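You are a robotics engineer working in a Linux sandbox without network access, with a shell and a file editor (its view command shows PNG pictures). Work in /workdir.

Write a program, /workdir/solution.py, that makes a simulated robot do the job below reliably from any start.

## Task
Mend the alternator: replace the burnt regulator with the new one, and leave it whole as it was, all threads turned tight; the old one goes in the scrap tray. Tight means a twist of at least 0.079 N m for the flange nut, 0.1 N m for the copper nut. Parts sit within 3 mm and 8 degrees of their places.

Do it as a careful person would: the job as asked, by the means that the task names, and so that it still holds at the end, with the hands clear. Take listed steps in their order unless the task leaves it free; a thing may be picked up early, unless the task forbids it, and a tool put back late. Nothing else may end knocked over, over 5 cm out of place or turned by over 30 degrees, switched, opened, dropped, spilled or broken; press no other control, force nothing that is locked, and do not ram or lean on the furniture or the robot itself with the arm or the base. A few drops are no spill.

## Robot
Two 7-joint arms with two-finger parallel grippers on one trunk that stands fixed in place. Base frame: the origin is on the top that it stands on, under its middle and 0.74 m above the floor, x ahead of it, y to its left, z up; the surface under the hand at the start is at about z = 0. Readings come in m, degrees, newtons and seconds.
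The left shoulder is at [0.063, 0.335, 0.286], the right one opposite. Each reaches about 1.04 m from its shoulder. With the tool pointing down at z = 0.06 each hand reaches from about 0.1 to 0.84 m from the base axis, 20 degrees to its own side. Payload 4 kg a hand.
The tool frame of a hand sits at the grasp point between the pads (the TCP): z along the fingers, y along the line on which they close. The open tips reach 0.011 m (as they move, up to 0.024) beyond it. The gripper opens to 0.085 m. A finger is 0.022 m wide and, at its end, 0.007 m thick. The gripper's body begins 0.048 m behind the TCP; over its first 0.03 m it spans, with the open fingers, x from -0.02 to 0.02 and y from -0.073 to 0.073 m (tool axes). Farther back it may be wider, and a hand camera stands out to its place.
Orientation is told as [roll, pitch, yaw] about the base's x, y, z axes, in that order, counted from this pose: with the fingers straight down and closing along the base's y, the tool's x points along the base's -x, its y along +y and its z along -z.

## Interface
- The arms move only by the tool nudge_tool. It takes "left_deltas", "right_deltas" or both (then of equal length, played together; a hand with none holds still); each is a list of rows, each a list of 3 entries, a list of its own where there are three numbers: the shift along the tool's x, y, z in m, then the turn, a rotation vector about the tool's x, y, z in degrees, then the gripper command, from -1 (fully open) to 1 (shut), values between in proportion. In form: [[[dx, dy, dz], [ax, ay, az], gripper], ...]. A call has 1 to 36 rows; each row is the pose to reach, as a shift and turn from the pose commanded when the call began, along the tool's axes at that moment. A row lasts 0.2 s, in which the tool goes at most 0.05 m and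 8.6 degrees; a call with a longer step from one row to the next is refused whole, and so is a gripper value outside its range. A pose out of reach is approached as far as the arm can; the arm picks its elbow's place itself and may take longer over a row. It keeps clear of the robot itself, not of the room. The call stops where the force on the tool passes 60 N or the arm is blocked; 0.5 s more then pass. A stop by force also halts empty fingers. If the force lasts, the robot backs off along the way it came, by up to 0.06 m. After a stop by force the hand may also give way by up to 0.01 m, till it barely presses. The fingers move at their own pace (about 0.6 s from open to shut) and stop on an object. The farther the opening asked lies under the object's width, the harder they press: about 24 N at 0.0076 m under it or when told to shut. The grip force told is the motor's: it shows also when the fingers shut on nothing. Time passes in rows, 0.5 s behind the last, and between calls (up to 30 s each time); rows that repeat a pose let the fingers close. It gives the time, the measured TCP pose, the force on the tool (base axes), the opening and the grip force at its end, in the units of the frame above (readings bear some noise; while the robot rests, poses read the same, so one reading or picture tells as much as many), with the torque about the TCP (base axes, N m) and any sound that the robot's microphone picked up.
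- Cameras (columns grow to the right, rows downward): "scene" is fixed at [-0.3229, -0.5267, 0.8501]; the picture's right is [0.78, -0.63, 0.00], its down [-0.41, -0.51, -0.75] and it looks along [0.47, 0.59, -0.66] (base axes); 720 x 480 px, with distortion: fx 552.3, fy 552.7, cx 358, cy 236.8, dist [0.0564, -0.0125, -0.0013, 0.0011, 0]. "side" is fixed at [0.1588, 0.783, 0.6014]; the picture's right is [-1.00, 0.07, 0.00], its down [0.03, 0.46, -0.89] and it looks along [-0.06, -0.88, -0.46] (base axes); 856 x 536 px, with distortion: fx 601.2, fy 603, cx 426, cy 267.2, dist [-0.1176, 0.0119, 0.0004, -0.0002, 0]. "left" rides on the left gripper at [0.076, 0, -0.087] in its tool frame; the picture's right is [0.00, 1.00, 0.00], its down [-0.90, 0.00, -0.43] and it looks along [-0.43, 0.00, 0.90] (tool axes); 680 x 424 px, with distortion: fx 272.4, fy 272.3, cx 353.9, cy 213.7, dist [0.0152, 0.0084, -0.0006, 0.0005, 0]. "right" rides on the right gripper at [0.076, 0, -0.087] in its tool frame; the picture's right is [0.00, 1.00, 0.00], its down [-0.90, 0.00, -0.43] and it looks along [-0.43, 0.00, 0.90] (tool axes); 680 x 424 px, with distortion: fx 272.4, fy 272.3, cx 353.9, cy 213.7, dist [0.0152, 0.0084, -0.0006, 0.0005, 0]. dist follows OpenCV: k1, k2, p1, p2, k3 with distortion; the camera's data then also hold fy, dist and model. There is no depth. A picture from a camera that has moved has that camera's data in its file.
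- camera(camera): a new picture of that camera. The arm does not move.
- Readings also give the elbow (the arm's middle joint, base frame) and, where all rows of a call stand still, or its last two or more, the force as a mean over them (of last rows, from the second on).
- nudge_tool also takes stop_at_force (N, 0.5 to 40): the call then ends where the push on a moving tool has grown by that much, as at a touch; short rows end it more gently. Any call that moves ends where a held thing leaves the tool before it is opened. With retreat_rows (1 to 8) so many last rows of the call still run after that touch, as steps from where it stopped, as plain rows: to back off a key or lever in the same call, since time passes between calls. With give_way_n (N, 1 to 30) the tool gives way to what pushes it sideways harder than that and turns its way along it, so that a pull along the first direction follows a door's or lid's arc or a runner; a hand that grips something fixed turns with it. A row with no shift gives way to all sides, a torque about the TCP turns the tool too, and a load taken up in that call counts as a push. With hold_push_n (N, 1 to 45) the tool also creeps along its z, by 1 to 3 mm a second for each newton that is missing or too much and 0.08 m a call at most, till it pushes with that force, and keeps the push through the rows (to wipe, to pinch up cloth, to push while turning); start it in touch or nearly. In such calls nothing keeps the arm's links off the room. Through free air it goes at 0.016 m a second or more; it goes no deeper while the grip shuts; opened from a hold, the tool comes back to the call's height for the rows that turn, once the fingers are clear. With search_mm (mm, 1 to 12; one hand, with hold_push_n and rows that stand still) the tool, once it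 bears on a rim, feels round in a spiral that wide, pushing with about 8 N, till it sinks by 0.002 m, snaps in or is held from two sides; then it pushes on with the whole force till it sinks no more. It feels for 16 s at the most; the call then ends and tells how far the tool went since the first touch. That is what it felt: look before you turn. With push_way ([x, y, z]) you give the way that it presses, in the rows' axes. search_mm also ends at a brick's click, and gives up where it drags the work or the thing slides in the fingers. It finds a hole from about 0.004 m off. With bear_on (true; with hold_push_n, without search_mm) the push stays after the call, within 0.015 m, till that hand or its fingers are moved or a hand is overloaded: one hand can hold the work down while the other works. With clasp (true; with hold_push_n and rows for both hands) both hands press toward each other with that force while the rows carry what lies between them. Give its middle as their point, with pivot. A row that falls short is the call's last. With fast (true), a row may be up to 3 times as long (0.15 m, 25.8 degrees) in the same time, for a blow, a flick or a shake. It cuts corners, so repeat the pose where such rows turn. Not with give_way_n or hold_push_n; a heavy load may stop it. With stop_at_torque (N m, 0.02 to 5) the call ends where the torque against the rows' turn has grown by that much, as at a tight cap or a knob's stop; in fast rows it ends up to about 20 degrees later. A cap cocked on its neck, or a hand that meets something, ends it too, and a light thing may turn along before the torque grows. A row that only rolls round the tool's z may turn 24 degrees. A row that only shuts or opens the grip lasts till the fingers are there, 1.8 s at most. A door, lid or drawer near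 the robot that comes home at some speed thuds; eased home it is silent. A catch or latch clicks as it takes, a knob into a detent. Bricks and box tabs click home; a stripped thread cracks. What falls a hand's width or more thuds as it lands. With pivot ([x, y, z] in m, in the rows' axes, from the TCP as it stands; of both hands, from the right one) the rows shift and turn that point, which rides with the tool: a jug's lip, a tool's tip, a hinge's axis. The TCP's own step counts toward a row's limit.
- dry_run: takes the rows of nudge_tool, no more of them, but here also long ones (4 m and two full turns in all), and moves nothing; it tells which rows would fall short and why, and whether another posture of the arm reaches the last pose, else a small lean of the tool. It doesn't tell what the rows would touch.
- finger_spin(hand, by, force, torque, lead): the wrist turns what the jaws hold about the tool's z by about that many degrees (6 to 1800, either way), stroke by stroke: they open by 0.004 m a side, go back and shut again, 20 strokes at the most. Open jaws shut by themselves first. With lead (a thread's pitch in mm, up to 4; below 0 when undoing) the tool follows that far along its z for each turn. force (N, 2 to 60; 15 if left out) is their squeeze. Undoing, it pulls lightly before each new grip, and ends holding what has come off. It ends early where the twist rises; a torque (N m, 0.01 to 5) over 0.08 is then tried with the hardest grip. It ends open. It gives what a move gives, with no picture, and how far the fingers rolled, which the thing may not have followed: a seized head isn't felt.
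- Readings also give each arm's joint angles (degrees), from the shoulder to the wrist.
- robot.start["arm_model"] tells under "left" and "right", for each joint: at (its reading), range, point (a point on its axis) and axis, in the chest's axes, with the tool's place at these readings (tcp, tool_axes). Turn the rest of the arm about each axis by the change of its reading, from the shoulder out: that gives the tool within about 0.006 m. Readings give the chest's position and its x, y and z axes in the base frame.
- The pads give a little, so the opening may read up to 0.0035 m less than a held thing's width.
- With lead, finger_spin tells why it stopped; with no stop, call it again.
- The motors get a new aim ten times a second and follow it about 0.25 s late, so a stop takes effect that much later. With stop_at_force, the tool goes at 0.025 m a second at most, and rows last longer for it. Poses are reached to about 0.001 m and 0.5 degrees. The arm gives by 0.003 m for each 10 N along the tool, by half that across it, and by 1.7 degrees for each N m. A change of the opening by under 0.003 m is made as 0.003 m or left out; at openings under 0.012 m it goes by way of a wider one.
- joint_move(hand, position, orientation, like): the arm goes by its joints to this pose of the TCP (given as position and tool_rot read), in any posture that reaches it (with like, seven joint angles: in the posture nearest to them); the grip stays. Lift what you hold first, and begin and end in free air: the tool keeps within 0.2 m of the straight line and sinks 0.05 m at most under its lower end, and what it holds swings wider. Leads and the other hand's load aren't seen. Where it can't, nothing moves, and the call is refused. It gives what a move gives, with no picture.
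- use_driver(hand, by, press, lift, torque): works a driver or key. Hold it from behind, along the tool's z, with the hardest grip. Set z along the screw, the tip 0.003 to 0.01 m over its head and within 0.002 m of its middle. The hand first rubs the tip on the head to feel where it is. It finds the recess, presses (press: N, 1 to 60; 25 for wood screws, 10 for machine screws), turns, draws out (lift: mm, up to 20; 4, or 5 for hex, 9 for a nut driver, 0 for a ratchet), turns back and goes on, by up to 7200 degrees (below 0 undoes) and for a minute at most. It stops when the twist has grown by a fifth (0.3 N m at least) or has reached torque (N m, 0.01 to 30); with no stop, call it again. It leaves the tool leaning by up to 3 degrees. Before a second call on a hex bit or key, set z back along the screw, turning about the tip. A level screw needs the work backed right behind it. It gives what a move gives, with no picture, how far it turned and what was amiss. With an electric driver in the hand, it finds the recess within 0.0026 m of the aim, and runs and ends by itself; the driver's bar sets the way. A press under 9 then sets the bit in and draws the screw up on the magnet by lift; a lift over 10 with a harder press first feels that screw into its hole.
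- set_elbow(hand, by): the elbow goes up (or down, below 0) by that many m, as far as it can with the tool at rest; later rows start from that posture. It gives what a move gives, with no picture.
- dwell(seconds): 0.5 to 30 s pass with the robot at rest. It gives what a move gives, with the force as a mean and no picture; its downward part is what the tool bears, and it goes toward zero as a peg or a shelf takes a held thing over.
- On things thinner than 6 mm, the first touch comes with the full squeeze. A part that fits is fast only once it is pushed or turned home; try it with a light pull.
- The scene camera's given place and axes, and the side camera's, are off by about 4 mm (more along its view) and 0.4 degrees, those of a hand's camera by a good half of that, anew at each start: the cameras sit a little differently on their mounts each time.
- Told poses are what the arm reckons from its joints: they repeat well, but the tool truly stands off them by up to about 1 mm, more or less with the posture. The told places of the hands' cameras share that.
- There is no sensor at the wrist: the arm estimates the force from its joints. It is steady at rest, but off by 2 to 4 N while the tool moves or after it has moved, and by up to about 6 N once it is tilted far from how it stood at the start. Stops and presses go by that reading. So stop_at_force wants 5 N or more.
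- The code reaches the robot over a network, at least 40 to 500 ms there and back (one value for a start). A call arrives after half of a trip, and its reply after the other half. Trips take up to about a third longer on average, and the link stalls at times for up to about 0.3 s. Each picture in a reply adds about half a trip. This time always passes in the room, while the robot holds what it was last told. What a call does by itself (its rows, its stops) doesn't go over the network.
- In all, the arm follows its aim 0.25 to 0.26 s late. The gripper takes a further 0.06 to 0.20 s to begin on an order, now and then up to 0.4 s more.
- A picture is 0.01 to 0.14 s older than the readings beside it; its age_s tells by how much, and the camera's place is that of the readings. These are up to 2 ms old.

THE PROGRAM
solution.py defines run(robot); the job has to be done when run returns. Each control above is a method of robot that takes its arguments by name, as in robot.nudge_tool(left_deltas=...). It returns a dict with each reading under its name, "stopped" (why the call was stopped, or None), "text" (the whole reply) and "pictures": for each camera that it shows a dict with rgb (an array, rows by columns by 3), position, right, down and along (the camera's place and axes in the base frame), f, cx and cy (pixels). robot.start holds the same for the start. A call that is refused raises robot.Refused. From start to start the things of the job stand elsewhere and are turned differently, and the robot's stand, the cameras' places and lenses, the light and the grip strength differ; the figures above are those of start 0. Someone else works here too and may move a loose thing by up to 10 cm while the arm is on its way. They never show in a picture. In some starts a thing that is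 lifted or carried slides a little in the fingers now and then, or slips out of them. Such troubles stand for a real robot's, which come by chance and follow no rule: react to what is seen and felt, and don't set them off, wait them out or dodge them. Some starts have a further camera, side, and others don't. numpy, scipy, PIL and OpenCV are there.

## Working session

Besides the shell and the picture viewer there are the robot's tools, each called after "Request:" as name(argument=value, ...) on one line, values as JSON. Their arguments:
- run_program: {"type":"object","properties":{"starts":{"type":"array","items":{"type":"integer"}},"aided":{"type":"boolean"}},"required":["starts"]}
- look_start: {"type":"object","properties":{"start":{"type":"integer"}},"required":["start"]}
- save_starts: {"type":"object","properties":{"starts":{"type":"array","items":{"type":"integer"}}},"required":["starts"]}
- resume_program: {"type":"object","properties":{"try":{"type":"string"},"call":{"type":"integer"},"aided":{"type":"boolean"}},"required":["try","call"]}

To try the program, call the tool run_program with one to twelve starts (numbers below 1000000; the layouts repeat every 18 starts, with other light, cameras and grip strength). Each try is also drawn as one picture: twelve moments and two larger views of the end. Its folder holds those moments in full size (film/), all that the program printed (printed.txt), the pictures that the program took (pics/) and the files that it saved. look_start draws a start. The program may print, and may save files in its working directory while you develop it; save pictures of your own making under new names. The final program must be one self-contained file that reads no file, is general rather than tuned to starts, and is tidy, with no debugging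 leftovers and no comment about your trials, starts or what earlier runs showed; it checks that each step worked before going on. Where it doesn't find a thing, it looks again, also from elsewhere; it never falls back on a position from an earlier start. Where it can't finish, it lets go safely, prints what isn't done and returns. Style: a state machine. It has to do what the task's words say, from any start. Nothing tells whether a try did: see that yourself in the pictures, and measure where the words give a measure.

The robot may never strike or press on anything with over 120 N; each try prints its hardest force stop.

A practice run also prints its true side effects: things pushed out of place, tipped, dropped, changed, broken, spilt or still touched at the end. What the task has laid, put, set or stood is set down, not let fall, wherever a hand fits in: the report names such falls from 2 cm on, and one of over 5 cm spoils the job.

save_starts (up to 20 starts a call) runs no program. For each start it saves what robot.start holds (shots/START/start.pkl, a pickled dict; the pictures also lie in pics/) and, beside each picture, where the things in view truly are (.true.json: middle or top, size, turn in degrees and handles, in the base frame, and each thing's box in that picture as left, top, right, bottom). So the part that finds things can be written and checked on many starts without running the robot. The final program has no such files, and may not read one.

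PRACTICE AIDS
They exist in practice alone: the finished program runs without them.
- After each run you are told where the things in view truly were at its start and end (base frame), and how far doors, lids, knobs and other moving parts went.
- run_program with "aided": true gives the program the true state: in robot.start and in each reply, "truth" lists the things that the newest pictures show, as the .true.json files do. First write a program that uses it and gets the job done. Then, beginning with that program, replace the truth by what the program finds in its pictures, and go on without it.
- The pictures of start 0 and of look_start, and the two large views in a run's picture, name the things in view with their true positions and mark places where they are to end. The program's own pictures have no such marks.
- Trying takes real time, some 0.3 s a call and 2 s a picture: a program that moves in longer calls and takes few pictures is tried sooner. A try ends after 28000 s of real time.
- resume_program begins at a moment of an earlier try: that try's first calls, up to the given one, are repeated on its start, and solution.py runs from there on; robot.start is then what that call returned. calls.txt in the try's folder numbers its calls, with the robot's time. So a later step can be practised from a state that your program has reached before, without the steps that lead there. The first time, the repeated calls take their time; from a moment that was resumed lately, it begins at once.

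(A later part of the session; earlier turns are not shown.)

```bash
cd /workdir; cat src/c_vision.py src/d_arm.py
```

```text
# ---------------------------------------------------------------------------- vision

def camera_pose(data):
    turn = Rotation.from_matrix(np.transpose([data["right"], data["down"], data["along"]]))
    return motion(1000 * np.array(data["position"], float), turn.as_rotvec(degrees=True))


class Picture:
    """A picture from a hand's camera, with its colours taken relative to the table's white."""

    def __init__(self, data, arm):
        self.arm, self.opening, self.told = arm, arm.opening, camera_pose(data)
        self.hand = self.told @ inverse(arm.mount)
        self.focus = np.array([data["f"], data.get("fy", data["f"])])
        self.centre = np.array([data["cx"], data["cy"]])
        self.distortion = np.array(data.get("dist", np.zeros(5)), float)
        rgb = np.asarray(data["rgb"], np.float32)[..., :3]
        some = rgb[::4, ::4].reshape(-1, 3)
        grey = some[some.min(1) >= 0.7 * some.max(1)]
        white = np.median(grey[grey.sum(1) >= np.percentile(grey.sum(1), 65)], axis=0)
        self.tone = cv2.GaussianBlur(rgb / white, (0, 0), 0.6)
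        self.size = np.array(rgb.shape[1::-1])

    @property
    def camera(self):
        return self.told @ self.arm.mount_error

    @property
    def eye(self):
        return self.camera[:3, 3]

    def project(self, points, camera=None):
        x, y, z = np.moveaxis(apply(inverse(self.camera if camera is None else camera), points), -1, 0)
        x, y = x / np.maximum(z, 1e-3), y / np.maximum(z, 1e-3)
        k1, k2, p1, p2, k3 = self.distortion
        r2 = np.minimum(x * x + y * y, 3)
        scale = 1 + r2 * (k1 + r2 * (k2 + r2 * k3)) + 2 * np.clip(p1 * y + p2 * x, -0.1, 0.1)
        return np.stack([x * scale + p2 * r2, y * scale + p1 * r2], -1) * self.focus + self.centre

    def pixel_at(self, pose):
        """How wide a pixel is at this pose."""
        return math.dist(self.eye, pose[:3, 3]) / self.focus[0]

    def sight_lines(self, pixels):
        flat = ((pixels - self.centre) / self.focus).reshape(-1, 1, 2)
        flat = cv2.undistortPoints(flat, np.eye(3), self.distortion).reshape(-1, 2)
        return level(flat, 1) @ self.camera[:3, :3].T

    def clear(self, screens=(), margin=2):
        """The pixels that show neither the fingers nor any of these solids."""
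        covered = np.zeros(self.size[::-1], np.uint8)
        if screens:
            columns, rows = (np.arange(1, size, 3) for size in self.size)
            ends = self.eye + 3000 * self.sight_lines(lattice(rows, columns)[:, ::-1])
            hit = np.any([solid.blocks(self.eye, ends, swell=2) for solid in screens], axis=0)
            covered = cv2.resize(hit.reshape(len(rows), -1).astype(np.uint8), tuple(self.size),
                                 interpolation=cv2.INTER_NEAREST)
        for solid in finger_solids(self.opening):
            corners = self.project(apply(self.hand, solid.corners)).round().astype(np.int32)
            cv2.fillConvexPoly(covered, cv2.convexHull(corners), 1)
        covered[[0, -1]] = covered[:, [0, -1]] = 1
        return cv2.dilate(covered, np.ones((2 * margin + 1,) * 2, np.uint8)) == 0

    def at(self, image, pixels):
        columns, rows = np.moveaxis(np.clip(pixels + 0.5, 0, self.size - 1).astype(int), -1, 0)
        return image[rows, columns]

    def colour(self, test, blur):
        return cv2.GaussianBlur(test(*np.moveaxis(self.tone, -1, 0)), (0, 0), blur)

    @cached_property
    def grain(self):
        """The way across the edge at each pixel, as a complex number with twice that angle."""
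        down, right = np.gradient(self.tone, axis=(0, 1))
        twice = ((right + 1j * down) ** 2).sum(2)
        distinct = ramp(np.sqrt(abs(twice) / (self.tone.mean(2) + 0.02)), 0.015, 0.06)
        return gaussian_filter(distinct * twice / (abs(twice) + 1e-9), 0.8)

    def nearest_edges(self, pixels, normals, reach):
        """How far along each normal the nearest strong edge lies, and how distinct it is."""
        steps = np.arange(-reach - 1, reach + 1.01, 0.25)
        across = pixels[:, None] + steps[:, None] * normals[:, None]
        along = normals[:, None, ::-1] * (1, -1)
        profile = sum(cv2.remap(self.tone, (across + side * along).astype(np.float32), None,
                                cv2.INTER_CUBIC) for side in (-1, 0, 1)) / 3
        slope = np.linalg.norm(profile[:, 4:] - profile[:, :-4], axis=2)
        slope /= np.sqrt(profile.mean((1, 2)) + 0.02)[:, None]
        before, here, after, steps = slope[:, :-2], slope[:, 1:-1], slope[:, 2:], steps[3:-3]
        peaks = (here >= before) & (here > after)
        best = np.arange(len(pixels)), (peaks * here * np.exp(-(steps / reach) ** 2)).argmax(1)
        bend = np.minimum(before[best] - 2 * here[best] + after[best], -1e-6)
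        shift = np.clip(0.5 * (before[best] - after[best]) / bend, -1, 1)
        return steps[best[1]] + 0.25 * shift, peaks[best] * ramp(here[best], 0.02, 0.1)


def find_pattern(pictures, pattern, xs, ys, screens, yaws=None):
    """The pose among those given at which the pattern agrees best, and how well (0 to 1)."""
    spots, places = np.vstack([pattern.inside, pattern.outside]), level(lattice(xs, ys), 0)
    layers = []
    for picture in pictures:
        clear = picture.clear(screens, margin=4)
        layers.append((picture, np.dstack([picture.colour(pattern.colour, pattern.blur) * clear, clear])))
    best = (-1, None)
    for yaw in pattern.yaws if yaws is None else yaws:
        points = places[:, None] + apply(frame(yaw=yaw), spots)
        sums = sum(picture.at(layer, picture.project(points)) for picture, layer in layers)
        share = sums[..., 0] / np.maximum(sums[..., 1], 1)
        score = share[:, :len(pattern.inside)].mean(1) - share[:, len(pattern.inside):].mean(1)
        if score.max() > best[0]:
            best = (score.max(), frame(*places[score.argmax()], yaw))
    return best[1], best[0]


def about(pose, reach):
    x, y = pose[:2, 3]
    return x - reach, x + reach, y - reach, y + reach


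def search(pictures, pattern, area, screens=()):
    """Looks for a pattern over an area (x from, x to, y from, y to), first coarsely, then finely."""
    step = pattern.step
    pose, _ = find_pattern(pictures, pattern, np.arange(*area[:2], step), np.arange(*area[2:], step), screens)
    near = np.linspace(-1.5, 1.5, 13)
    yaws = yaw_of(pose) + near * (pattern.yaws[1] - pattern.yaws[0]) if len(pattern.yaws) > 1 else None
    return find_pattern(pictures, pattern, pose[0, 3] + step * near, pose[1, 3] + step * near, screens, yaws)


def shown_edges(picture, shape, pose, clear):
    """The shape's edge points that the picture shows, their pixels and the normals there."""
    points, tangents = shape.edges(apply(inverse(pose), picture.eye))
    pixels = picture.project(apply(pose, points))
    way = picture.project(apply(pose, points + tangents)) - pixels
    length = np.linalg.norm(way, axis=1)
    shown = picture.at(clear, pixels) & (length > 0.2)
    return points[shown], pixels[shown], way[shown, ::-1] * (1, -1) / length[shown, None]


def match_edges(picture, shape, poses, shifts):
    """Which of the poses, under which of the shifts, lays the shape best on the picture's edges."""
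    clear = picture.clear()
    grain, best = picture.grain * clear, (-1.0, poses[0])
    for pose in poses:
        points, _, normals = shown_edges(picture, shape, pose, np.ones_like(clear))
        every = max(1, len(points) // 100)
        pixels = picture.project(apply(pose, points[::every]) + shifts[:, None])
        agreement = (picture.at(grain, pixels) @ (normals[::every] @ (1, -1j)) ** 2).real
        scores = agreement / np.maximum(picture.at(clear, pixels).sum(1), 0.5 * pixels.shape[1] + 1)
        if scores.max() > best[0]:
            best = (scores.max(), motion(shifts[scores.argmax()]) @ pose)
    return best


def fit_edges(pictures, shape, guess, slack, axes=None, start=None, reaches=(4, 3, 2, 1.5), calibrate=False):
    """Moves a shape until its edges lie on those of the pictures.

    slack tells how uncertain the guess is along and about the axes (by default its own). With
    calibrate, the camera's place on the hand is mended too. Gives the pose and the share of
    the edges that are found.
    """
    axes, pose = (guess if given is None else given for given in (axes, start))
    arm, within = pictures[0].arm, inverse(axes) @ guess
    slack = np.r_[slack, (3, 3, 3, 0.4, 0.4, 0.4) if calibrate else np.zeros(6)]
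    free, values, share = slack > 0, np.zeros(12), 0.0
    first_error, clears = arm.mount_error, [picture.clear() for picture in pictures]

    def unpack(scaled):
        values[free] = scaled * slack[free]
        return axes @ motion(values[:3], values[3:6]) @ within, first_error @ motion(values[6:9], values[9:])

    def misses(scaled, marks):
        trial, error = unpack(scaled)
        return np.concatenate([
            ((picture.project(apply(trial, points), picture.told @ error) - pixels) * normals).sum(1)
            for picture, points, pixels, normals in marks])

    def costs(change, scaled, marks, weights, scale):
        miss = misses(scaled + change, marks) / scale
        tamed = scale * np.sign(miss) * np.sqrt(np.log1p(miss * miss))
        return np.r_[weights * tamed, 0.1 * math.sqrt(len(miss) / len(marks)) * (scaled + change)]

    step = inverse(axes) @ pose @ inverse(within)
    scaled = np.r_[step[:3, 3], turn_of(step), np.zeros(6)][free] / slack[free]
    for reach in reaches:
        marks, weights = [], []
        for picture, clear in zip(pictures, clears):
            points, pixels, normals = shown_edges(picture, shape, pose, clear)
            if len(points) >= 12:
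                offsets, distinct = picture.nearest_edges(pixels, normals, reach)
                marks.append((picture, points, pixels + offsets[:, None] * normals, normals))
                weights.extend(distinct)
        if not marks:
            return pose, 0.0
        weights = np.array(weights)
        scaled += least_squares(costs, np.zeros(len(scaled)), max_nfev=8,
                                args=(scaled, marks, weights, max(0.35, reach / 4))).x
        share = np.mean((weights > 0.25) & (np.abs(misses(scaled, marks)) < 0.9))
        pose, arm.mount_error = unpack(scaled)
    return pose, float(share)


def steps_within(reach, step):
    return step * np.arange(-round(reach / step), round(reach / step) + 1)


def turned_ways(picture, kind, pose, reach):
    """The pose, turned by up to so much, in steps that the picture tells apart."""
    step = math.degrees(2.5 * picture.pixel_at(pose) / kind.shape.radius)
    return [pose @ frame(yaw=yaw) for yaw in steps_within(0 if kind.round else min(reach, 180), step)]


def rate(picture, kind, guess, slack, axes=None):
    """How well (0 to 2) a part shows within about three times the slack of the guess, and at which pose."""
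    axes = guess if axes is None else axes
    shifts = lattice(*(steps_within(3 * along, 1.6 * picture.pixel_at(guess)) for along in slack[:3]))
    poses = turned_ways(picture, kind, guess, 3 * slack[5])
    score, start = match_edges(picture, kind.shape, poses, shifts @ axes[:3, :3].T)
    slack = np.r_[slack[:5], 0 if kind.round else slack[5]]
    pose, share = fit_edges([picture], kind.shape, guess, slack, axes, start)
    return score + share, pose


def sight(picture, kind, guess, slack, axes=None, least=0.85):
    """The pose of a part that is near the guess, or None."""
    score, pose = rate(picture, kind, guess, slack, axes)
    return pose if score > least else None


def rate_in_all(pictures, kind, guess, slack):
    """Of the poses that the single pictures suggest, the one on which they agree best, with its score."""
    poses = [rate(picture, kind, guess, slack)[1] for picture in pictures]
    scores = [np.mean([rate(picture, kind, pose, (0.5, 0.5, 0, 0, 0, 2))[0] for picture in pictures])
              for pose in poses]
    return max(scores), poses[np.argmax(scores)]


def scan(picture, kind, places):
    """How well, and at which poses, something like a part shows among these places."""
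    busy = picture.clear() & (cv2.blur(abs(picture.grain), (15, 15)) > 0.08)
    places, found = places[picture.at(busy, picture.project(places + (0, 0, 8)))], []
    tiles = np.unique(places // (48, 48, 80), axis=0, return_inverse=True)[1].ravel()
    for tile in np.unique(tiles):
        some = places[tiles == tile]
        poses = turned_ways(picture, kind, frame(*some[0]), 180)
        found.append(match_edges(picture, kind.shape, poses, some - some[0]))
    return [(score, pose) for score, pose in found if score > 0.25]


def bare_table(pictures, cells, screens):
    """Which cells of the table are seen with nothing on them."""
    seen, marked = np.zeros(len(cells), bool), np.zeros(len(cells), bool)
    for picture in pictures:
        tone = cv2.GaussianBlur(picture.tone, (0, 0), 1.0)
        bright = tone.mean(2)
        slope = np.hypot(*np.gradient(bright)) / (bright + 0.1)
        plain = (slope < 0.035) & (bright > 0.3) & (np.ptp(tone, axis=2) < 0.4 * bright)
        pixels = picture.project(cells)
        shown = picture.at(picture.clear(screens, margin=6), pixels)
        seen |= shown
        marked |= shown & ~picture.at(cv2.erode(plain.astype(np.uint8), np.ones((3, 3))) > 0, pixels)
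    return seen & ~marked


def cover_yaw(pictures, pose, marks):
    """The cover's pose, turned to where these bright marks on it show best."""
    turns = [pose @ frame(yaw=yaw) for yaw in range(360)]
    points = np.array([apply(turn, marks) for turn in turns])
    score = sum(picture.at((1 - picture.colour(dark, 3)) * picture.clear(), picture.project(points))
                for picture in pictures)
    return turns[int(np.argmax(score.sum(1)))]


def calibrate(close, far, guess):
    """Finds the alternator and the camera's true place on the hand from views all round it."""
    arm = close[0].arm
    arm.mount_error = np.eye(4)
    middles = [search([picture], COVER_PATTERN, about(guess, 24))[0][:2, 3] for picture in close]
    terms = np.vstack([np.c_[np.eye(2), -picture.hand[:2, :2]] for picture in close])
    x, y, *shift = np.linalg.lstsq(terms, np.ravel(middles), rcond=None)[0]
    arm.mount_error = motion((inverse(close[0].told) @ close[0].hand)[:3, :2] @ shift)
    pose = cover_yaw(close, frame(x, y), [*level(STUDS, COVER_TOP + 6), (*COVER_LABEL, COVER_TOP)])
    return fit_edges(close + far, whole_shape(), pose, (3, 3, 0, 0, 0, 5),
                     reaches=(7, 5, 4, 3, 2, 1.5, 1.5), calibrate=True)


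# ---------------------------------------------------------------------------- the arms

SHUT, WIDE = 0.0, 85.0
TOOL_AXES = np.array([1, -1, -1])
UPPER_ARM, FOREARM, WRIST_HEIGHT = 421, 314, 310
NEAREST, FARTHEST, WRIST_LIMIT, BEND_LIMIT = 250, 715, 150, 115


class Arm:
    """One arm: its readings and its moves."""

    def __init__(self, robot, side):
        self.robot, self.side = robot, side
        self.sign = 1 if side == "left" else -1
        self.shoulder = np.array([60.0, 330.0 * self.sign, 286.0])
        self.read(robot.start)
        self.mount = inverse(self.pose) @ camera_pose(robot.start["pictures"][side])
        self.mount_error = np.eye(4)
        self.aim, self.jaws = self.pose, WIDE

    def read(self, reply):
        turn = Rotation.from_euler("xyz", reply[f"{self.side}_tool_rot"], degrees=True)
        self.pose = motion(1000 * np.array(reply[f"{self.side}_position"], float),
                           turn.as_rotvec(degrees=True)) @ frame(yaw=180)
        self.opening = 1000 * reply[f"{self.side}_width"]
        self.stopped = reply.get("stopped")
        self.joints = np.array(reply[f"{self.side}_joint angles"], float)
        last_joint = -self.sign * self.joints[6]
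        self.wrist = last_joint + wrap(self.wrist_at(self.pose) - last_joint)

    def look(self):
        return Picture(self.robot.camera(camera=self.side)["pictures"][self.side], self)

    def bearing(self, pose):
        x, y = pose[:2, 3] - self.shoulder[:2]
        return math.degrees(math.atan2(y, x))

    def wrist_at(self, pose):
        return wrap(yaw_of(pose) - self.bearing(pose))

    def with_wrist(self, pose, wrist):
        return frame(*pose[:3, 3], self.bearing(pose) + wrist)

    def links(self, pose):
        """Where elbow and wrist are for this pose, with the elbow at its highest."""
        wrist = apply(pose, (0, 0, WRIST_HEIGHT))
        span = math.dist(wrist, self.shoulder)
        out = (wrist - self.shoulder) / span
        up, along = (0, 0, 1) - out[2] * out, (span ** 2 + UPPER_ARM ** 2 - FOREARM ** 2) / (2 * span)
        height = math.sqrt(max(0.0, UPPER_ARM ** 2 - along ** 2))
        return self.shoulder + along * out + height * up / np.linalg.norm(up), wrist

    def reaches(self, pose):
        elbow, wrist = self.links(pose)
        return (NEAREST <= math.dist(wrist, self.shoulder) <= FARTHEST + 1
                and abs(self.wrist_at(pose)) <= WRIST_LIMIT + 1
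                and (elbow - wrist) @ pose[:3, 2] >= FOREARM * math.cos(math.radians(BEND_LIMIT)))

    def under_ceiling(self, pose):
        """The pose, lowered as far as the arm's length asks."""
        wrist = apply(pose, (0, 0, WRIST_HEIGHT)) - self.shoulder
        return raised(pose, min(0.0, math.sqrt(max(0.0, FARTHEST ** 2 - wrist[:2] @ wrist[:2])) - wrist[2]))

    def line(self, start, end, step=45.0, turn_step=8.0):
        """Poses on a straight line, turning the way that the wrist allows."""
        turn = self.wrist_at(end) - self.wrist_at(start) + self.bearing(end) - self.bearing(start)
        shift, lean = end[:3, 3] - start[:3, 3], lean_of(end) - lean_of(start)
        count = math.ceil(max(0.1, np.linalg.norm(shift) / step, math.hypot(turn, *lean) / turn_step))
        return [motion(start[:3, 3] + share * shift, lean_of(start) + share * lean)
                @ frame(yaw=yaw_of(start) + share * turn) for share in np.arange(1, count + 1) / count]

    def lines(self, corners, step=45.0, turn_step=8.0):
        return [pose for start, end in zip(corners, corners[1:])
                for pose in self.line(start, end, step, turn_step)]

    def righting(self, pose):
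        """Poses on the way from a leaning pose up to an upright one."""
        upright = self.under_ceiling(frame(*pose[:2, 3], 220, yaw_of(pose)))
        return self.lines([pose, raised(pose, 50), upright], step=20)

    def rows(self, poses, jaws):
        rows, last = [], np.zeros(3)
        for pose, width in zip(poses, jaws):
            step = inverse(self.aim) @ pose
            turn = turn_of(step)
            if np.linalg.norm(turn - last) > 180:
                turn *= 1 - 360 / np.linalg.norm(turn)
            last = turn
            rows.append([(step[:3, 3] * TOOL_AXES / 1000).tolist(), (turn * TOOL_AXES).tolist(),
                         float(np.clip(1 - 2 * width / WIDE, -1, 1))])
        return {f"{self.side}_deltas": rows}

    def can_follow(self, poses):
        some = poses[::-1][::math.ceil(len(poses) / 30)][::-1]
        return "every row is in reach" in self.robot.dry_run(**self.rows(some, [self.jaws] * len(some)))

    def play(self, poses, jaws=None, touching=False, **options):
        """Runs through the poses with the jaws so wide at each; tells whether the last was reached."""
        jaws = jaws or [self.jaws] * len(poses)
        for first in range(0, len(poses), 36):
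            some, widths = poses[first:first + 36], jaws[first:first + 36]
            self.read(self.robot.nudge_tool(**self.rows(some, widths), **options))
            self.jaws, miss = widths[-1], inverse(some[-1]) @ self.pose
            if self.stopped or np.linalg.norm(miss[:3, 3]) > 8:
                self.aim = self.pose
                return False
            self.aim = some[-1] if touching else some[-1] @ motion(0.4 * miss[:3, 3], 0.4 * turn_of(miss))
        return True

    def go(self, pose, step=45.0, **options):
        return self.play(self.line(self.aim, pose, step) + [pose], **options)

    def rise(self, by, step=45.0):
        """Goes straight up by so much, or as far as the arm's length allows."""
        goal = self.under_ceiling(raised(self.aim, by))
        if goal[2, 3] > self.aim[2, 3]:
            self.go(goal, step)

    def feel(self, pose, step=3.0, force=8.0):
        """Goes slowly to a pose, or to the first touch on the way."""
        return self.go(pose, step, touching=True, stop_at_force=force)

    def set_jaws(self, width):
        self.play([self.aim], [width], touching=True)

    @staticmethod
    def rolled(start, turn, rise=0.0):
        count = max(1, math.ceil(abs(turn) / 23.5))
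        return [start @ frame(z=rise * share, yaw=turn * share)
                for share in np.arange(1, count + 1) / count]

    def roll(self, turn, rise=0.0):
        return self.play(self.rolled(self.aim, turn, rise), touching=True)

    def unwind_wrist(self):
        if abs(self.wrist) > WRIST_LIMIT + 1:
            self.roll(math.copysign(WRIST_LIMIT - 5, self.wrist) - self.wrist)

    @property
    def twisted(self):
        """Whether the joints along the arm have wound up toward their ends."""
        return np.abs(self.joints[[0, 2, 4]]).max() > 145

    def untwist(self, pose):
        """Goes to the pose with those joints near their middles, by way of a lower elbow if need be."""
        half = self.sign * self.bearing(pose) / 2
        turn = Rotation.from_matrix((pose @ frame(yaw=180))[:3, :3]).as_euler("xyz", degrees=True)
        for elbow in (-40, -40, 80):
            try:
                self.read(self.robot.joint_move(
                    hand=self.side, position=(pose[:3, 3] / 1000).tolist(), orientation=turn.tolist(),
                    like=[-half, 5, half, 80, 0, 95, -self.sign * self.wrist_at(pose)]))
                break
            except self.robot.Refused:
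                self.shift_elbow(elbow)
        self.aim = self.pose

    def shift_elbow(self, by):
        self.read(self.robot.set_elbow(hand=self.side, by=by / 1000))

    def lean(self, poses):
        """Runs through poses that lean the hand far over, and lifts the elbow again and again."""
        for first in range(0, len(poses), 4):
            self.shift_elbow(200)
            if not self.play(poses[first:first + 4]):
                return False
        return True

    def regrip(self, turn, opening, at=None):
        """Opens, goes to a pose close by if one is given, rolls and shuts again."""
        poses = [self.aim] if at is None else [self.aim, at]
        poses += self.rolled(poses[-1], turn)
        return self.play(poses + poses[-1:], [opening] * len(poses) + [SHUT], touching=True)

    def spin(self, turn, lead, torque):
        """Lets the wrist turn a nut; tells whether the twist has stopped it."""
        self.read(self.robot.finger_spin(hand=self.side, by=turn, lead=lead, torque=torque))
        self.aim, self.jaws = self.pose, self.opening
        return bool(self.stopped)
```

```bash
cd /workdir; cat src/e_bench.py
```

```text
# ---------------------------------------------------------------------------- the bench

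WORK_AREA = (-50, 560, -380, 380)
HOVER = 45


@dataclass(eq=False)
class Grasp:
    """Where the hand takes a part, in the part's frame.

    serves tells whether the part can be fitted from this grasp or, if it is tipped, turned over.
    """
    pose: np.ndarray
    width: float
    opening: float
    serves: bool = True

    def leant(self, lean):
        """The same grasp, leant over the fingertips' lower corner."""
        corner = frame(11 * np.sign(lean), 0, -finger_reach(self.width))
        shift = frame(x=-4 * np.sign(lean))
        return replace(self, pose=self.pose @ shift @ corner @ motion(turn=(0, lean, 0)) @ inverse(corner))

    def cramped(self, lean, aside):
        """The same grasp with the jaws less open, leant forward and over one fingertip's outer edge."""
        opening = self.width + 8
        edge = frame(0, -np.sign(aside) * (opening / 2 + 7.5), -finger_reach(self.width))
        pose = self.leant(lean).pose @ edge @ motion(turn=(aside, 0, 0)) @ inverse(edge)
        return Grasp(pose, self.width, opening, self.serves and lean == aside == 0)

    def resembles(self, other):
        step = inverse(self.pose) @ other.pose
        return np.linalg.norm(step[:3, 3]) < 10 and angle_of(step) < 20


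@dataclass(eq=False)
class Kind:
    """What parts of one kind share while they rest on the same side.

    travel is the way from clear of the studs to the seat. A tipped kind leans by tilt toward
    its x, and is let go with the hand leaning back by lean.
    """
    shape: Shape
    bodies: tuple
    grasps: list
    travel: float
    symmetry: int = 360
    pitch: float = 0.0
    thread: float = 0.0
    tilt: float = 0.0
    lean: float = 0.0

    @property
    def round(self):
        """Whether it may lie or sit turned any way."""
        return self.symmetry < 360

    @property
    def least_score(self):
        """How well it has to show where it is expected. Small and tipped parts show faintly."""
        return 0.65 if self.tilt or self.shape.radius < 30 else 0.85

    @cached_property
    def skin(self):
        return np.vstack([body.skin(8) for body in self.bodies])

    def also_taken(self, grasps):
        return replace(self, grasps=grasps + self.grasps)

    def tipped(self, tilt, grasps, lean=64, yaw=0, symmetry=360, shape=None):
        """The same part, turned by yaw about its own axis and then tipped over."""
        shape, rest = shape or self.shape, motion(turn=(0, tilt, 0)) @ frame(yaw=yaw)
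        points = apply(rest, shape.outline)
        low, high = points.min(0), points.max(0)
        rest = frame(*-(low + high)[:2] / 2, -low[2]) @ rest
        bodies = tuple(body.moved(rest) for body in self.bodies)
        return Kind(shape.moved(rest), bodies, grasps, self.travel, symmetry, tilt=tilt, lean=lean)


def grasps_about(x, y, z, yaws, width, serves=True):
    return [Grasp(frame(x, y, z, yaw), width, width + 14, serves) for yaw in yaws]


def turning(x, z, width, yaws=(0,), lean=0, length=None):
    """Grasps of a tipped part at x: those that turn it over, and some that only move it."""
    hands = [frame(x, 0, z, yaw) @ frame(x=0 if lean else 6) for yaw in yaws]
    return ([Grasp(hand, width, width + 14).leant(lean) for hand in hands]
            + grasps_about(x, 0, z, {180, *yaws}, width, serves=False)
            + grasps_about(0, 0, z, (90, 270) if length else (), length, serves=False))


def round_kind(shape, radius, height, width, grip_height, travel, symmetry=360, **more):
    grasps = [Grasp(frame(z=grip_height, yaw=30 + yaw), width, width + 14, symmetry != 60 or yaw % 60 == 0)
              for yaw in range(0, 360, 15)]
    return Kind(shape, (column(circle(0, 0, radius, 12), 0, height),), grasps, travel, symmetry, **more)


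def nut_rests(flange, flats, bore, pitch, thread, travel):
    nut = round_kind(nut_shape(flange, flats, bore), flange / 2, 8.8, flats, 26.5, travel, 60,
                     pitch=pitch, thread=thread)
    on_side, on_head = (lying_nut_shape(flange, flats, bore, on_flat) for on_flat in (True, False))
    return (nut, nut.tipped(104, turning(-3.5, 26.5, flange, length=9.5), shape=on_side),
            nut.tipped(180, turning(0, 26.5, flange, range(0, 360, 15)), symmetry=15, shape=on_head))


FLANGE_NUT_RESTS = nut_rests(14, 10.1, 6, pitch=1.0, thread=6.3, travel=18)
COPPER_NUT_RESTS = nut_rests(17, 12.9, 8, pitch=1.25, thread=7.5, travel=20)
BUSH = round_kind(bush_shape(), 10.5, 12, 20.9, 26, 32, symmetry=15)
BUSH_RESTS = BUSH, BUSH.tipped(90, turning(0, 27, 20.9, length=11.9))
COVER = replace(round_kind(cover_shape(), 66, 48, 27.1, 57, 64),
                bodies=(column(circle(0, 0, 66, 12), 0, 32), column(circle(0, 0, 14, 8), 32, 48)))
GUARD = Kind(guard_shape(), (box((-17.5, 12.5), (-12.5, 12.5), (0, 23)),),
             grasps_about(2, 0, 35, (0, 180), 24.7)
             + grasps_about(0, 0, 35, (22, 158, 202, 338), 24.7, serves=False)
             + grasps_about(-2.5, 0, 35, (90, 270), 29.9, serves=False), 27)
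GUARD_RESTS = (GUARD, GUARD.tipped(61, turning(0, 27, 24.7), yaw=180),
               GUARD.tipped(90, turning(0, 28, 24.7, lean=26, length=23)),
               GUARD.tipped(180, turning(-2.5, 29, 24.7, lean=26)))
REGULATOR = Kind(
    regulator_shape(), (box((-29.4, 16.5), (-21.6, 21.6), (0, 22)), box((-6.4, 6.4), (-46.4, 46.4), (0, 24))),
    grasps_about(-20, 0, 25, (0, 180), 43.9)
    + grasps_about(-6.4, 0, 25, (90, 270), 46, serves=False)
    + grasps_about(-4.4, -24, 25, (90, 270), 26.4, serves=False)
    + grasps_about(-4.4, 24, 25, (90, 270), 26.4, serves=False), 45)
OVERTURNED = REGULATOR.tipped(
    180, grasps_about(0, -13.6, 28, (90, 270), 43.9, serves=False), lean=76, yaw=90)
BURNT_RESTS = REGULATOR, OVERTURNED.also_taken(grasps_about(0, 0, 28, (0, 180), 46, serves=False))
NEW_RESTS = REGULATOR, OVERTURNED.also_taken(turning(0, 28, 46, (0, 180), lean=45))


class Place(enum.Enum):
    SEAT, HAND, LOOSE, TRAY, UNKNOWN = range(5)


@dataclass(eq=False)
class Part:
    """rests are the kinds as which it can lie, the upright one first; kind is how it lies now.

    seat is in the alternator's frame. rise is how far a nut that is not tight stands above it.
    misses and tried tell where and with which grasps it has not been got since it was last held.
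    """
    name: str
    rests: tuple
    seat: np.ndarray
    place: Place = Place.SEAT
    pose: np.ndarray = None
    rise: float = None
    misses: list = field(default_factory=list)
    tried: list = field(default_factory=list)

    def __post_init__(self):
        self.kind = self.rests[0]

    def missed(self, kind, pose):
        """How often it has not been got from here, when it was taken to lie so."""
        return sum(kind is other and math.dist(pose[:3, 3], miss[:3, 3]) < 8 for other, miss in self.misses)

    @property
    def look_height(self):
        """The hand's height above it for a close look."""
        return self.rests[0].grasps[0].pose[2, 3] + HOVER

    @property
    def on_top(self):
        """Whether it is on the alternator, in its seat or not."""
        return self.place is Place.SEAT or self.place is Place.LOOSE and self.pose[2, 3] > 100


@cache
def hand_skin(opening):
    return np.vstack([solid.skin(8) for solid in (*finger_solids(opening), *WRIST_SOLIDS)])


def gap(poses, points, obstacles):
    """The least distance from the obstacles that the points keep at all these poses."""
    points = np.vstack([apply(pose, points) for pose in poses]).astype(np.float32)
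    low, high = points.min(0) - 30, points.max(0) + 30
    return min([solid.gap(points).min() for solid in obstacles
                if (solid.corners.max(0) > low).all() and (solid.corners.min(0) < high).all()] + [30])


def over_table(point):
    return WORK_AREA[0] < point[0] < WORK_AREA[1] and WORK_AREA[2] - 30 < point[1] < WORK_AREA[3] + 30


class Bench:
    """What is known of the table and of what stands on it."""
    CELL = 4
    XS, YS = np.arange(-40, 621, CELL), np.arange(-420, 521, CELL)
    CELLS = level(lattice(XS, YS), 0)

    def __init__(self, parts):
        self.parts = parts
        self.alternator = self.wall = self.leaflet = self.tray = self.bare = None
        self.kept_free, self.spoilt = [], []

    def on_alternator(self, solids):
        return [solid.moved(self.alternator) for solid in solids]

    def landmarks(self, alternator=True):
        """The big things, as far as they have been found."""
        solids = [*POST_SOLIDS, *(column(circle(60, y, 58, 12), 0, 340) for y in (-330, 330))]
        if alternator and self.alternator is not None:
            solids += self.on_alternator(ALTERNATOR_SOLIDS)
        if self.wall is not None:
            solids.append(WALL_SOLID.moved(self.wall))
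        if self.leaflet is not None:
            solids.append(LEAFLET_SOLID.moved(self.leaflet))
        if self.tray is not None:
            solids += [wall.moved(self.tray) for wall in TRAY_WALLS]
        return solids

    def lying(self, but=None):
        return [body.moved(part.pose) for part in self.parts for body in part.kind.bodies
                if part.place in (Place.LOOSE, Place.TRAY) and part is not but]

    def obstacles(self, but=None, alternator=True):
        return self.landmarks(alternator) + self.lying(but)

    def superstructure(self):
        """What stands on the alternator: its studs and the parts that are seated."""
        seated = [body.moved(part.seat) for part in self.parts for body in part.kind.bodies
                  if part.place is Place.SEAT]
        return self.on_alternator([*STUD_SOLIDS, *seated])

    def in_tray(self, part):
        return TRAY_SOLID.moved(self.tray).gap(apply(part.pose, part.kind.skin) + (0, 0, 1)).max() < 0

    def ground(self, part, eye, top):
        """Places in view on which a lost part may lie, with the alternator's top so high."""
        plate, _, body, _ = self.on_alternator(ALTERNATOR_SOLIDS)
        open_cells = binary_dilation(self.bare.reshape(len(self.XS), -1), iterations=4).ravel()
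        for solid in self.landmarks():
            open_cells |= solid.gap(self.CELLS) < 60
        cells = self.CELLS[open_cells & (np.linalg.norm(self.CELLS[:, :2] - eye[:2], axis=1) < 1.2 * eye[2])]
        places = (cells[:, None] + level(lattice((-1, 1), (-1, 1)), 0)).reshape(-1, 3)
        for solid, z in ((TRAY_SOLID.moved(self.tray), TRAY_FLOOR), (plate, 12), (body, top)):
            places[solid.gap(places + (0, 0, 1)) < 0, 2] = z
        for solid in self.obstacles(but=part):
            places = places[~solid.blocks(eye, places + (0, 0, 8), swell=-1) | (places[:, 2] == top)]
        return places[self.vacant(part, places)]

    def vacant(self, part, places):
        """Which of the places are not taken up by the other parts or the alternator's bolts."""
        solids = self.lying(but=part) + self.on_alternator(BOLT_SOLIDS)
        solids += self.superstructure() if part.rests[0].pitch else []
        return np.all([solid.gap(places + (0, 0, 5)) > 3.5 for solid in solids], axis=0)

    def was_bare(self, pose):
        return self.bare[np.linalg.norm(self.CELLS - pose[:3, 3], axis=1).argmin()] and pose[2, 3] < 1

    def room(self, arm, pose, opening, obstacles):
        """How clear the hand stays when it comes straight down to this pose."""
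        skin = hand_skin(round(opening))
        if not (arm.reaches(pose) and arm.reaches(raised(pose, 110))) or apply(pose, skin)[:, 2].min() < 0.5:
            return -1
        return gap([raised(pose, by) for by in (0, 25, 60)], skin, obstacles)

    def lookout(self, arm, pose, above, wrists=(0, 60, -60, 120, -120)):
        """A free pose of the hand, at least so high above this one, from which its camera sees it."""
        obstacles = self.obstacles()
        for more, back, wrist in itertools.product((0, 50, 110, 180), (-0.3, 0.3), wrists):
            hand = arm.with_wrist(raised(pose, above + more), wrist) @ frame(x=back * (above + more))
            if (arm.reaches(hand) and over_table(hand[:3, 3])
                    and gap([hand, raised(hand, 40)], hand_skin(WIDE), obstacles) >= 15):
                return hand
        return None

    def elbow_room(self, part):
        """For each cell, how far the bare table goes on about it when the part is away."""
        free = self.bare.copy()
        for solid in self.obstacles(but=part) + self.kept_free + [TRAY_SOLID.moved(self.tray)]:
            free &= solid.gap(self.CELLS + (0, 0, 4)) > 0
        for spot in self.spoilt:
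            free &= np.linalg.norm(self.CELLS - spot[:3, 3], axis=1) > 10
        free = np.pad(free.reshape(len(self.XS), -1), 1).astype(np.uint8)
        return self.CELL * cv2.distanceTransform(free, cv2.DIST_L2, 5)[1:-1, 1:-1]

    def turning_spots(self, arm, part, release):
        """Poses on the table at which the leaning hand can let go of the part, the best first."""
        distance, obstacles = self.elbow_room(part), self.obstacles(but=part)
        skin, places = hand_skin(round(release.opening)), self.CELLS[:, :2]
        low, spare = skin[apply(release.pose, skin)[:, 2] < 25], distance.ravel() - part.kind.shape.radius
        span = np.linalg.norm(places - arm.shoulder[:2], axis=1)
        in_reach = np.minimum(span - NEAREST, FARTHEST - span)
        worth = (np.minimum(spare, 55) + np.minimum(in_reach, 50)
                 - 0.05 * np.linalg.norm(places - self.alternator[:2, 3], axis=1))
        usable = (spare >= 5) & (in_reach > 20) & (places[:, 0] > 40) & (places % (4 * self.CELL) == 0).all(1)
        for place in places[usable][np.argsort(-worth[usable])]:
            poses = [frame(*place, yaw=yaw) for yaw in range(0, 360, 15)]
            for pose in sorted(poses, key=lambda pose: abs(abs(arm.wrist_at(pose)) - 50)):
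                hand = pose @ release.pose
                cells = ((apply(hand, low)[:, :2] - places[0]) / self.CELL).round().astype(int)
                forearm = between(*arm.links(hand), 30)
                if (distance[tuple(np.clip(cells, 0, np.array(distance.shape) - 1).T)].all()
                        and over_table(forearm[-1])
                        and all(solid.gap(forearm).min() > 60 for solid in obstacles)
                        and self.room(arm, hand, release.opening, obstacles) >= 8
                        and gap(arm.righting(hand), skin, obstacles) >= 8):
                    yield pose

    def spots(self, arm, part, near):
        """Bare places for a part, the handiest first: for each, the poses in which it fits there."""
        distance = self.elbow_room(part)
        steps, yaws = self.CELL * np.arange(-17, 18), np.arange(0, 360, 15)
        spare = []
        for yaw in yaws:
            patch = apply(frame(yaw=-yaw), level(lattice(steps, steps), 4))
            footprint = np.any([body.gap(patch) < 1 for body in part.kind.bodies], axis=0)
            spare.append(cv2.erode(distance, footprint.reshape(len(steps), -1).astype(np.uint8)).ravel())
        spare, places = np.array(spare), self.CELLS[:, :2]
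        span = np.linalg.norm(places - arm.shoulder[:2], axis=1)
        cost = np.linalg.norm(places - near[:2, 3], axis=1) - 12 * np.minimum(spare.max(0), 38)
        usable = ((spare.max(0) >= 8) & (span > NEAREST + 10) & (span < FARTHEST - 30)
                  & (places[:, 0] > 20) & (np.abs(places[:, 1]) <= arm.shoulder[1] + 10))
        while usable.any():
            best = np.where(usable, cost, np.inf).argmin()
            usable &= np.linalg.norm(places - places[best], axis=1) > 15
            enough = spare[:, best] >= max(8, min(24, spare[:, best].max() - 4))
            yield [frame(*places[best], yaw=yaw) for yaw in yaws[enough]]

    def way(self, arm, goal, load=()):
        """A clear way up, across and down to the goal, as low as can be, or None."""
        start, obstacles = arm.aim, self.obstacles()
        points = np.vstack([hand_skin(round(max(arm.opening, arm.jaws))), *load])
        lowest = max(start[2, 3], goal[2, 3], 100 if apart(start, goal) > 30 else 0)
        heights = [*np.arange(lowest, max(lowest, 400) + 1, 15), *np.arange(100, lowest, 30)]
        middle = frame(*(start[:3, 3] + goal[:3, 3]) / 2)
        for margin, ahead, z in itertools.product((10, 3), (None, 50, 110), heights):
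            hubs = [] if ahead is None else [
                arm.with_wrist(frame(x=ahead) @ middle, arm.wrist_at(end)) for end in (start, goal)]
            corners = [at_height(corner, max(z, corner[2, 3])) for corner in (start, *hubs, goal)]
            across = [arm.under_ceiling(pose) for pose in corners[:1] + arm.lines(corners, 22, 16)]
            if all(map(arm.reaches, across[1:])) and gap(across, points, obstacles) >= margin:
                across = [arm.under_ceiling(pose) for pose in corners[:1] + arm.lines(corners, 35, 7.5)]
                poses = arm.lines([start, *across, goal])
                if arm.can_follow(poses):
                    return poses + [goal]
        return None
```

```bash
cd /workdir; sed -n 1,340p src/f_job.py
```

```text
# ---------------------------------------------------------------------------- the job

SURVEY_VIEWS = [frame(x, y, 380, -90) for x, y in ((330, 170), (305, -205), (120, -225), (170, 100))]
MORE_VIEWS = [frame(x, y, 330, -60) for x, y in ((250, -40), (150, -120), (290, 270), (400, 40))]
SWEEP = [frame(x, y) for x, y in lattice(range(30, 551, 130), range(-330, 451, 130))]
STROKE = 240
FEELERS = ((0, 0), (1.3, 0), (-1.3, 0), (0, 1.3), (0, -1.3), (2.6, 0), (-2.6, 0))
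MOST_TRIES = 12


class State(enum.Enum):
    (SURVEY, NEXT, TAKE_OFF, PICK_UP, PUT_ASIDE, TURN_OVER, SCRAP, FIT, TIGHTEN,
     SEARCH, BACK_OFF, INSPECT, GIVE_UP, DONE) = range(14)


class Job:
    """The state machine. Each state is a method that does one step and names the next state."""

    def __init__(self, robot):
        self.left, self.right = Arm(robot, "left"), Arm(robot, "right")
        self.arm = self.right
        self.cover = Part("alternator cover", (COVER,), frame(z=COVER_SEAT))
        self.layers = [
            Part("copper nut", COPPER_NUT_RESTS, frame(*TERMINAL, COVER_TOP + 12)),
            Part("insulating bush", BUSH_RESTS, frame(*TERMINAL, COVER_TOP)),
            *(Part("flange nut", FLANGE_NUT_RESTS, frame(*stud, COVER_TOP)) for stud in STUDS),
            self.cover, Part("slip ring guard", GUARD_RESTS, frame(z=HUB_TOP))]
        self.burnt = Part("burnt regulator", BURNT_RESTS, frame(STUDS[0][0], 0, HUB_TOP))
        self.new = Part("new regulator", NEW_RESTS, self.burnt.seat, Place.UNKNOWN)
        self.bench = Bench([*self.layers, self.burnt, self.new])
        self.part = self.grasp = self.grip = None
        self.felt, self.trims = [], 0

    def run(self):
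        state, visits = State.SURVEY, collections.Counter()
        while state is not State.DONE:
            visits[state, self.part] += 1
            if state in (State.BACK_OFF, State.PICK_UP) and visits[state, self.part] > MOST_TRIES:
                state = State.GIVE_UP
            try:
                state = self.step(state)
            except Exception as trouble:
                print(f"{self.part.name if self.part else 'survey'}: {trouble}")
                state = State.BACK_OFF

    def step(self, state):
        return getattr(self, state.name.lower())()

    # ------------------------------------------------------------------------ states

    def survey(self):
        arm, bench = self.use(self.left), self.bench
        views = [self.view(pose) for pose in SURVEY_VIEWS]
        bench.wall = bench.leaflet = bench.tray = None
        bench.alternator = guess = self.find(views, "alternator", COVER_PATTERN, POST_SOLIDS)
        bench.leaflet = self.find(views, "leaflet", LEAFLET_PATTERN, bench.landmarks())
        bench.wall = self.find(views, "wall", WALL_PATTERN, bench.landmarks(), (450, 800, -5, 5))
        close = [self.view(arm.with_wrist(at_height(guess, z), wrist) @ frame(x=-15))
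                 for z, wrist in ((270, 0), (220, 120), (220, 0), (220, -120))]
        bench.alternator, share = calibrate(close, [views[0], views[3]], guess)
        if share < 0.55:
            raise Trouble("the alternator is not seen well")
        bench.tray = self.find(views, "scrap tray", TRAY_PATTERN, bench.landmarks())
        self.new.pose = self.find(views, "new regulator", REGULATOR_PATTERN, bench.landmarks())
        self.new.place = Place.LOOSE
        bench.bare = bare_table(views, bench.CELLS, bench.landmarks())
        for body in bench.lying():
            bench.bare |= body.gap(bench.CELLS) < 8
        bench.kept_free = [COVER.bodies[0].moved(self.parking(self.cover, COVER.grasps[0]))]
        return State.NEXT

    def next(self):
        for self.part in self.layers:
            if self.part.place is Place.LOOSE and self.bench.in_tray(self.part):
                return State.PICK_UP
        if self.burnt.on_top:
            self.part = next(part for part in (*self.layers, self.burnt) if part.on_top)
            return State.TAKE_OFF if self.part.place is Place.SEAT else State.PICK_UP
        if self.burnt.place is not Place.TRAY:
            self.part = self.burnt
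            return State.PICK_UP
        for self.part in (self.new, *reversed(self.layers)):
            if self.part.place is not Place.SEAT:
                return State.PICK_UP
            if self.part.rise is not None:
                return State.TAKE_OFF
        return State.INSPECT

    def take_off(self):
        part = self.part
        self.use(self.left)
        if part.kind.pitch:
            self.unscrew()
        else:
            self.grasp = next(iter(self.good_grasps(self.left, part.kind.grasps, self.seat(part))), None)
            self.take(self.seat(part))
        self.lift()
        if part.kind.pitch:
            self.trim_camera()
        return self.errand()

    def pick_up(self):
        self.locate()
        self.take(self.part.pose)
        self.lift()
        return self.errand()

    def put_aside(self):
        if self.part is self.cover:
            self.bench.kept_free = []
        pose = self.parking(self.part, self.grasp)
        self.bench.spoilt.append(pose)
        self.set_down(pose, Place.LOOSE)
        self.bench.spoilt.pop()
        return State.NEXT

    def turn_over(self):
        arm, part, release = self.arm, self.part, self.leaning_release()
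        pose = self.turning_spot(release)
        hand = pose @ release.pose
        self.bench.spoilt.append(pose)
        *way, upright = arm.righting(hand)
        self.travel(upright)
        lowered = arm.lean(way[::-1]) and (arm.feel(hand, step=5, force=7) or arm.pose[2, 3] < hand[2, 3] + 8)
        if lowered and self.holds():
            self.bench.spoilt.pop()
            part.pose, part.place = pose, Place.UNKNOWN
            arm.set_jaws(release.opening)
            arm.go(arm.aim @ frame(z=30), step=10)
        arm.play(arm.righting(arm.aim))
        if part.place is Place.HAND:
            raise Trouble("it has not been turned over")
        return State.SEARCH

    def scrap(self):
        self.find_tray()
        middle, obstacles = raised(self.bench.tray, TRAY_FLOOR), self.bench.obstacles()
        poses = [middle @ frame(yaw=yaw) @ frame(x=6) for yaw in range(0, 360, 15)]
        best = max(poses, key=lambda pose: self.merit(self.arm, pose, self.grasp, obstacles))
        self.set_down(best, Place.TRAY)
        return State.NEXT

    def fit(self):
        arm, part, kind = self.arm, self.part, self.part.kind
        seat = self.seat(part)
        if kind.round:
            seat = arm.with_wrist(seat, STROKE / 2 if kind.pitch else 0) @ frame(yaw=-yaw_of(self.grip))
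        self.travel(raised(seat @ self.grip, kind.travel))
        taken = self.grip
        for feeler in FEELERS:
            self.grip = self.seen_grip(taken)
            goal = raised(seat, kind.thread) @ self.grip @ frame(*feeler)
            arm.go(at_height(goal, self.clear_height()), step=10)
            arm.go(at_height(goal, self.clear_height()))
            arm.feel(raised(goal, -2))
            self.check_hold()
            if arm.pose[2, 3] < goal[2, 3] + (2.8 if kind.pitch else 5):
                break
            arm.go(at_height(arm.aim, self.clear_height()), step=5)
        else:
            raise Trouble("it does not go on")
        part.place, part.pose = Place.SEAT, seat
        if kind.pitch:
            part.rise = kind.thread
            return State.TIGHTEN
        self.let_go()
        self.confirm_seat()
        return State.NEXT

    def tighten(self):
        arm, part, kind = self.arm, self.part, self.part.kind
        while part.rise > 1.3 * kind.pitch:
            self.stroke(-STROKE)
            self.regrip_nut(STROKE if part.rise > 1.3 * kind.pitch else STROKE / 2)
        for _ in range(5):
            if arm.spin(360, kind.pitch, 0.12):
                break
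        part.rise = 0.0
        self.regrip_nut(60 * round(1 - arm.wrist / 60))
        self.find_flats()
        if arm.pose[2, 3] > (self.seat(part) @ self.grasp.pose)[2, 3] + 2.5:
            raise Trouble("it has stuck above its seat")
        self.turn_till_jaws_part()
        self.let_go()
        part.rise = None
        return State.NEXT

    def search(self):
        part = self.part
        if part.pose[2, 3] > 100 and apart(part.pose, self.bench.alternator) < 120 and self.find_on_stud():
            return State.NEXT
        for poses in self.search_rounds():
            self.use(self.left)
            pictures = [picture for picture in map(self.view_if_possible, poses) if picture]
            if any(map(self.recognise, self.likely_places(pictures))):
                return State.NEXT
        print(f"{part.name}: it is not to be found")
        return State.GIVE_UP

    def back_off(self):
        part = self.part
        if part is None:
            return State.SURVEY
        if part.place is Place.HAND:
            if self.holds():
                return State.PUT_ASIDE
            part.pose = self.arm.pose @ inverse(self.grip)
        elif part.place is Place.SEAT:
            part.pose = self.seat(part)
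        elif part.place is Place.LOOSE:
            part.misses.append((part.kind, part.pose))
        part.place = Place.UNKNOWN
        self.let_go()
        return State.SEARCH

    def inspect(self):
        self.use(self.left)
        self.part, in_tray = self.burnt, inverse(self.bench.tray) @ self.burnt.pose
        picture = self.find_tray()
        guesses = self.bench.tray @ in_tray, self.bench.tray @ frame(yaw=180) @ in_tray
        if all(sight(picture, self.burnt.kind, guess, (4, 4, 0, 0, 0, 5)) is None for guess in guesses):
            raise Trouble("it is not in the tray")
        self.withdraw()
        print("The alternator is mended.")
        return State.DONE

    def give_up(self):
        for _ in range(3):
            try:
                if self.laden and self.holds():
                    self.put_aside()
                self.let_go()
                self.withdraw()
                break
            except Exception as trouble:
                print(f"letting go: {trouble}")
        if self.burnt.place is not Place.TRAY:
            print("Not done: the burnt regulator is not in the scrap tray.")
        for part in (self.new, *reversed(self.layers)):
            if part.place is not Place.SEAT:
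                print(f"Not done: the {part.name} is not in its place.")
            elif part.rise is not None:
                print(f"Not done: the {part.name} is not tight.")
        return State.DONE

    # ------------------------------------------------------------------------ looking

    def view(self, pose):
        self.travel(pose)
        return self.arm.look()

    def view_if_possible(self, pose):
        try:
            return self.view(pose)
        except NoWay:
            return None

    def find(self, views, name, pattern, screens, area=WORK_AREA):
        """Finds a thing by its colours in these pictures, to which more are added if need be."""
        for pose in [None, *MORE_VIEWS, *SURVEY_VIEWS]:
            if pose is not None:
                views.append(self.view(pose))
            found, score = search(views, pattern, area, screens)
            if score > 0.45:
                return found
        raise Trouble(f"the {name} is not to be seen")

    def find_tray(self):
        bench, screens = self.bench, self.bench.on_alternator(ALTERNATOR_SOLIDS)
        views = [self.view(bench.lookout(self.arm, bench.tray, 200))]
        bench.tray = self.find(views, "scrap tray", TRAY_PATTERN, screens, about(bench.tray, 120))
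        return views[-1]

    def locate(self):
        """Brings a hand over the loose part, and follows it if it has been moved."""
        part = self.part
        for _ in range(4):
            way = self.way_to_take()
            if way is None:
                raise Trouble("no hand can get at it")
            self.use(way[0])
            self.grasp = way[1]
            self.travel(raised(part.pose @ self.grasp.pose, HOVER), self.grasp.opening)
            slack = (3, 3, 0, 0, 0, 8) if abs(lean_of(part.pose)).max() < 0.01 else (2, 2, 2, 3, 3, 4)
            before = part.pose
            pose = sight(self.arm.look(), part.kind, before, slack, least=part.kind.least_score)
            if pose is None:
                raise Trouble("it is not where it was")
            part.pose = pose
            if apart(pose, before) < 4 and angle_of(inverse(before) @ pose) < 8:
                return
        raise Trouble("it is not seen clearly")

    def seen_grip(self, taken):
        """How the part sits in the fingers, in which it may have turned or slid down since it was taken."""
        self.check_hold()
        kind, picture = self.part.kind, self.arm.look()
        pads, expected = picture.hand @ frame(z=-18), picture.hand @ inverse(taken)
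        for down in (1.5, 0.1):
            slack = (1.5, 0.2, down, 0, 0, 0) if kind.round else (1.5, 0.3, down, 0, 4, 4 * (kind is not REGULATOR))
            pose = sight(picture, kind, expected, slack, pads)
            if pose is not None and (pose @ inverse(expected) @ pads)[2, 3] < pads[2, 3] + 0.8:
                return inverse(pose) @ picture.hand
        return taken

    def trim_camera(self):
        """Mends the camera's place by a nut that is known to be in the middle of the fingers."""
        arm, picture = self.arm, self.arm.look()
        pose = sight(picture, self.part.kind, picture.hand @ inverse(self.grip), (1, 1, 0, 0, 0, 0))
        if pose is not None and apart(pose, picture.hand) < 2.5:
            self.trims += 1
            shift = -(inverse(picture.hand) @ pose)[:2, 3] / self.trims
            arm.mount_error = inverse(arm.mount) @ frame(*shift) @ arm.mount @ arm.mount_error

    def confirm_seat(self):
        part = self.part
        slack = (0.4, 0.4, 2.5, 0, 0, 0) if part.kind.round else (0.7, 0.7, 2, 2, 2, 8)
        pose = sight(self.arm.look(), part.kind, self.seat(part), slack)
        if pose is None or not self.sits(pose):
            raise Trouble("it does not sit in its place")

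    def sits(self, pose):
        """Whether the part is seen in its seat. A picture tells a small part's height only roughly."""
        kind, miss = self.part.kind, inverse(self.seat(self.part)) @ pose
        return (np.linalg.norm(miss[:2, 3]) < 3 and abs(miss[2, 3]) < (3 if kind.shape.radius > 30 else 7)
                and (kind.round or abs(yaw_of(miss)) < 4.5 and angle_of(miss) < 7))

    def find_on_stud(self):
        """Looks whether the lost part is in its seat, or on the way down to it."""
        part, kind, seat = self.part, self.part.rests[0], self.seat(self.part)
        picture = self.view(self.bench.lookout(self.use(self.left), seat, part.look_height))
        slack = (0.5, 0.5, 4, 0, 0, 0) if kind.round else (1.5, 1.5, 5, 4, 4, 6)
        pose = sight(picture, kind, raised(seat, 5), slack, least=1.35 if kind is GUARD else 1.1)
        if pose is None or part.missed(kind, pose) >= 2:
            return False
        part.kind = kind
        if kind.pitch:
            part.rise = np.clip(pose[2, 3] - seat[2, 3] - 0.5, 0, kind.thread)
```

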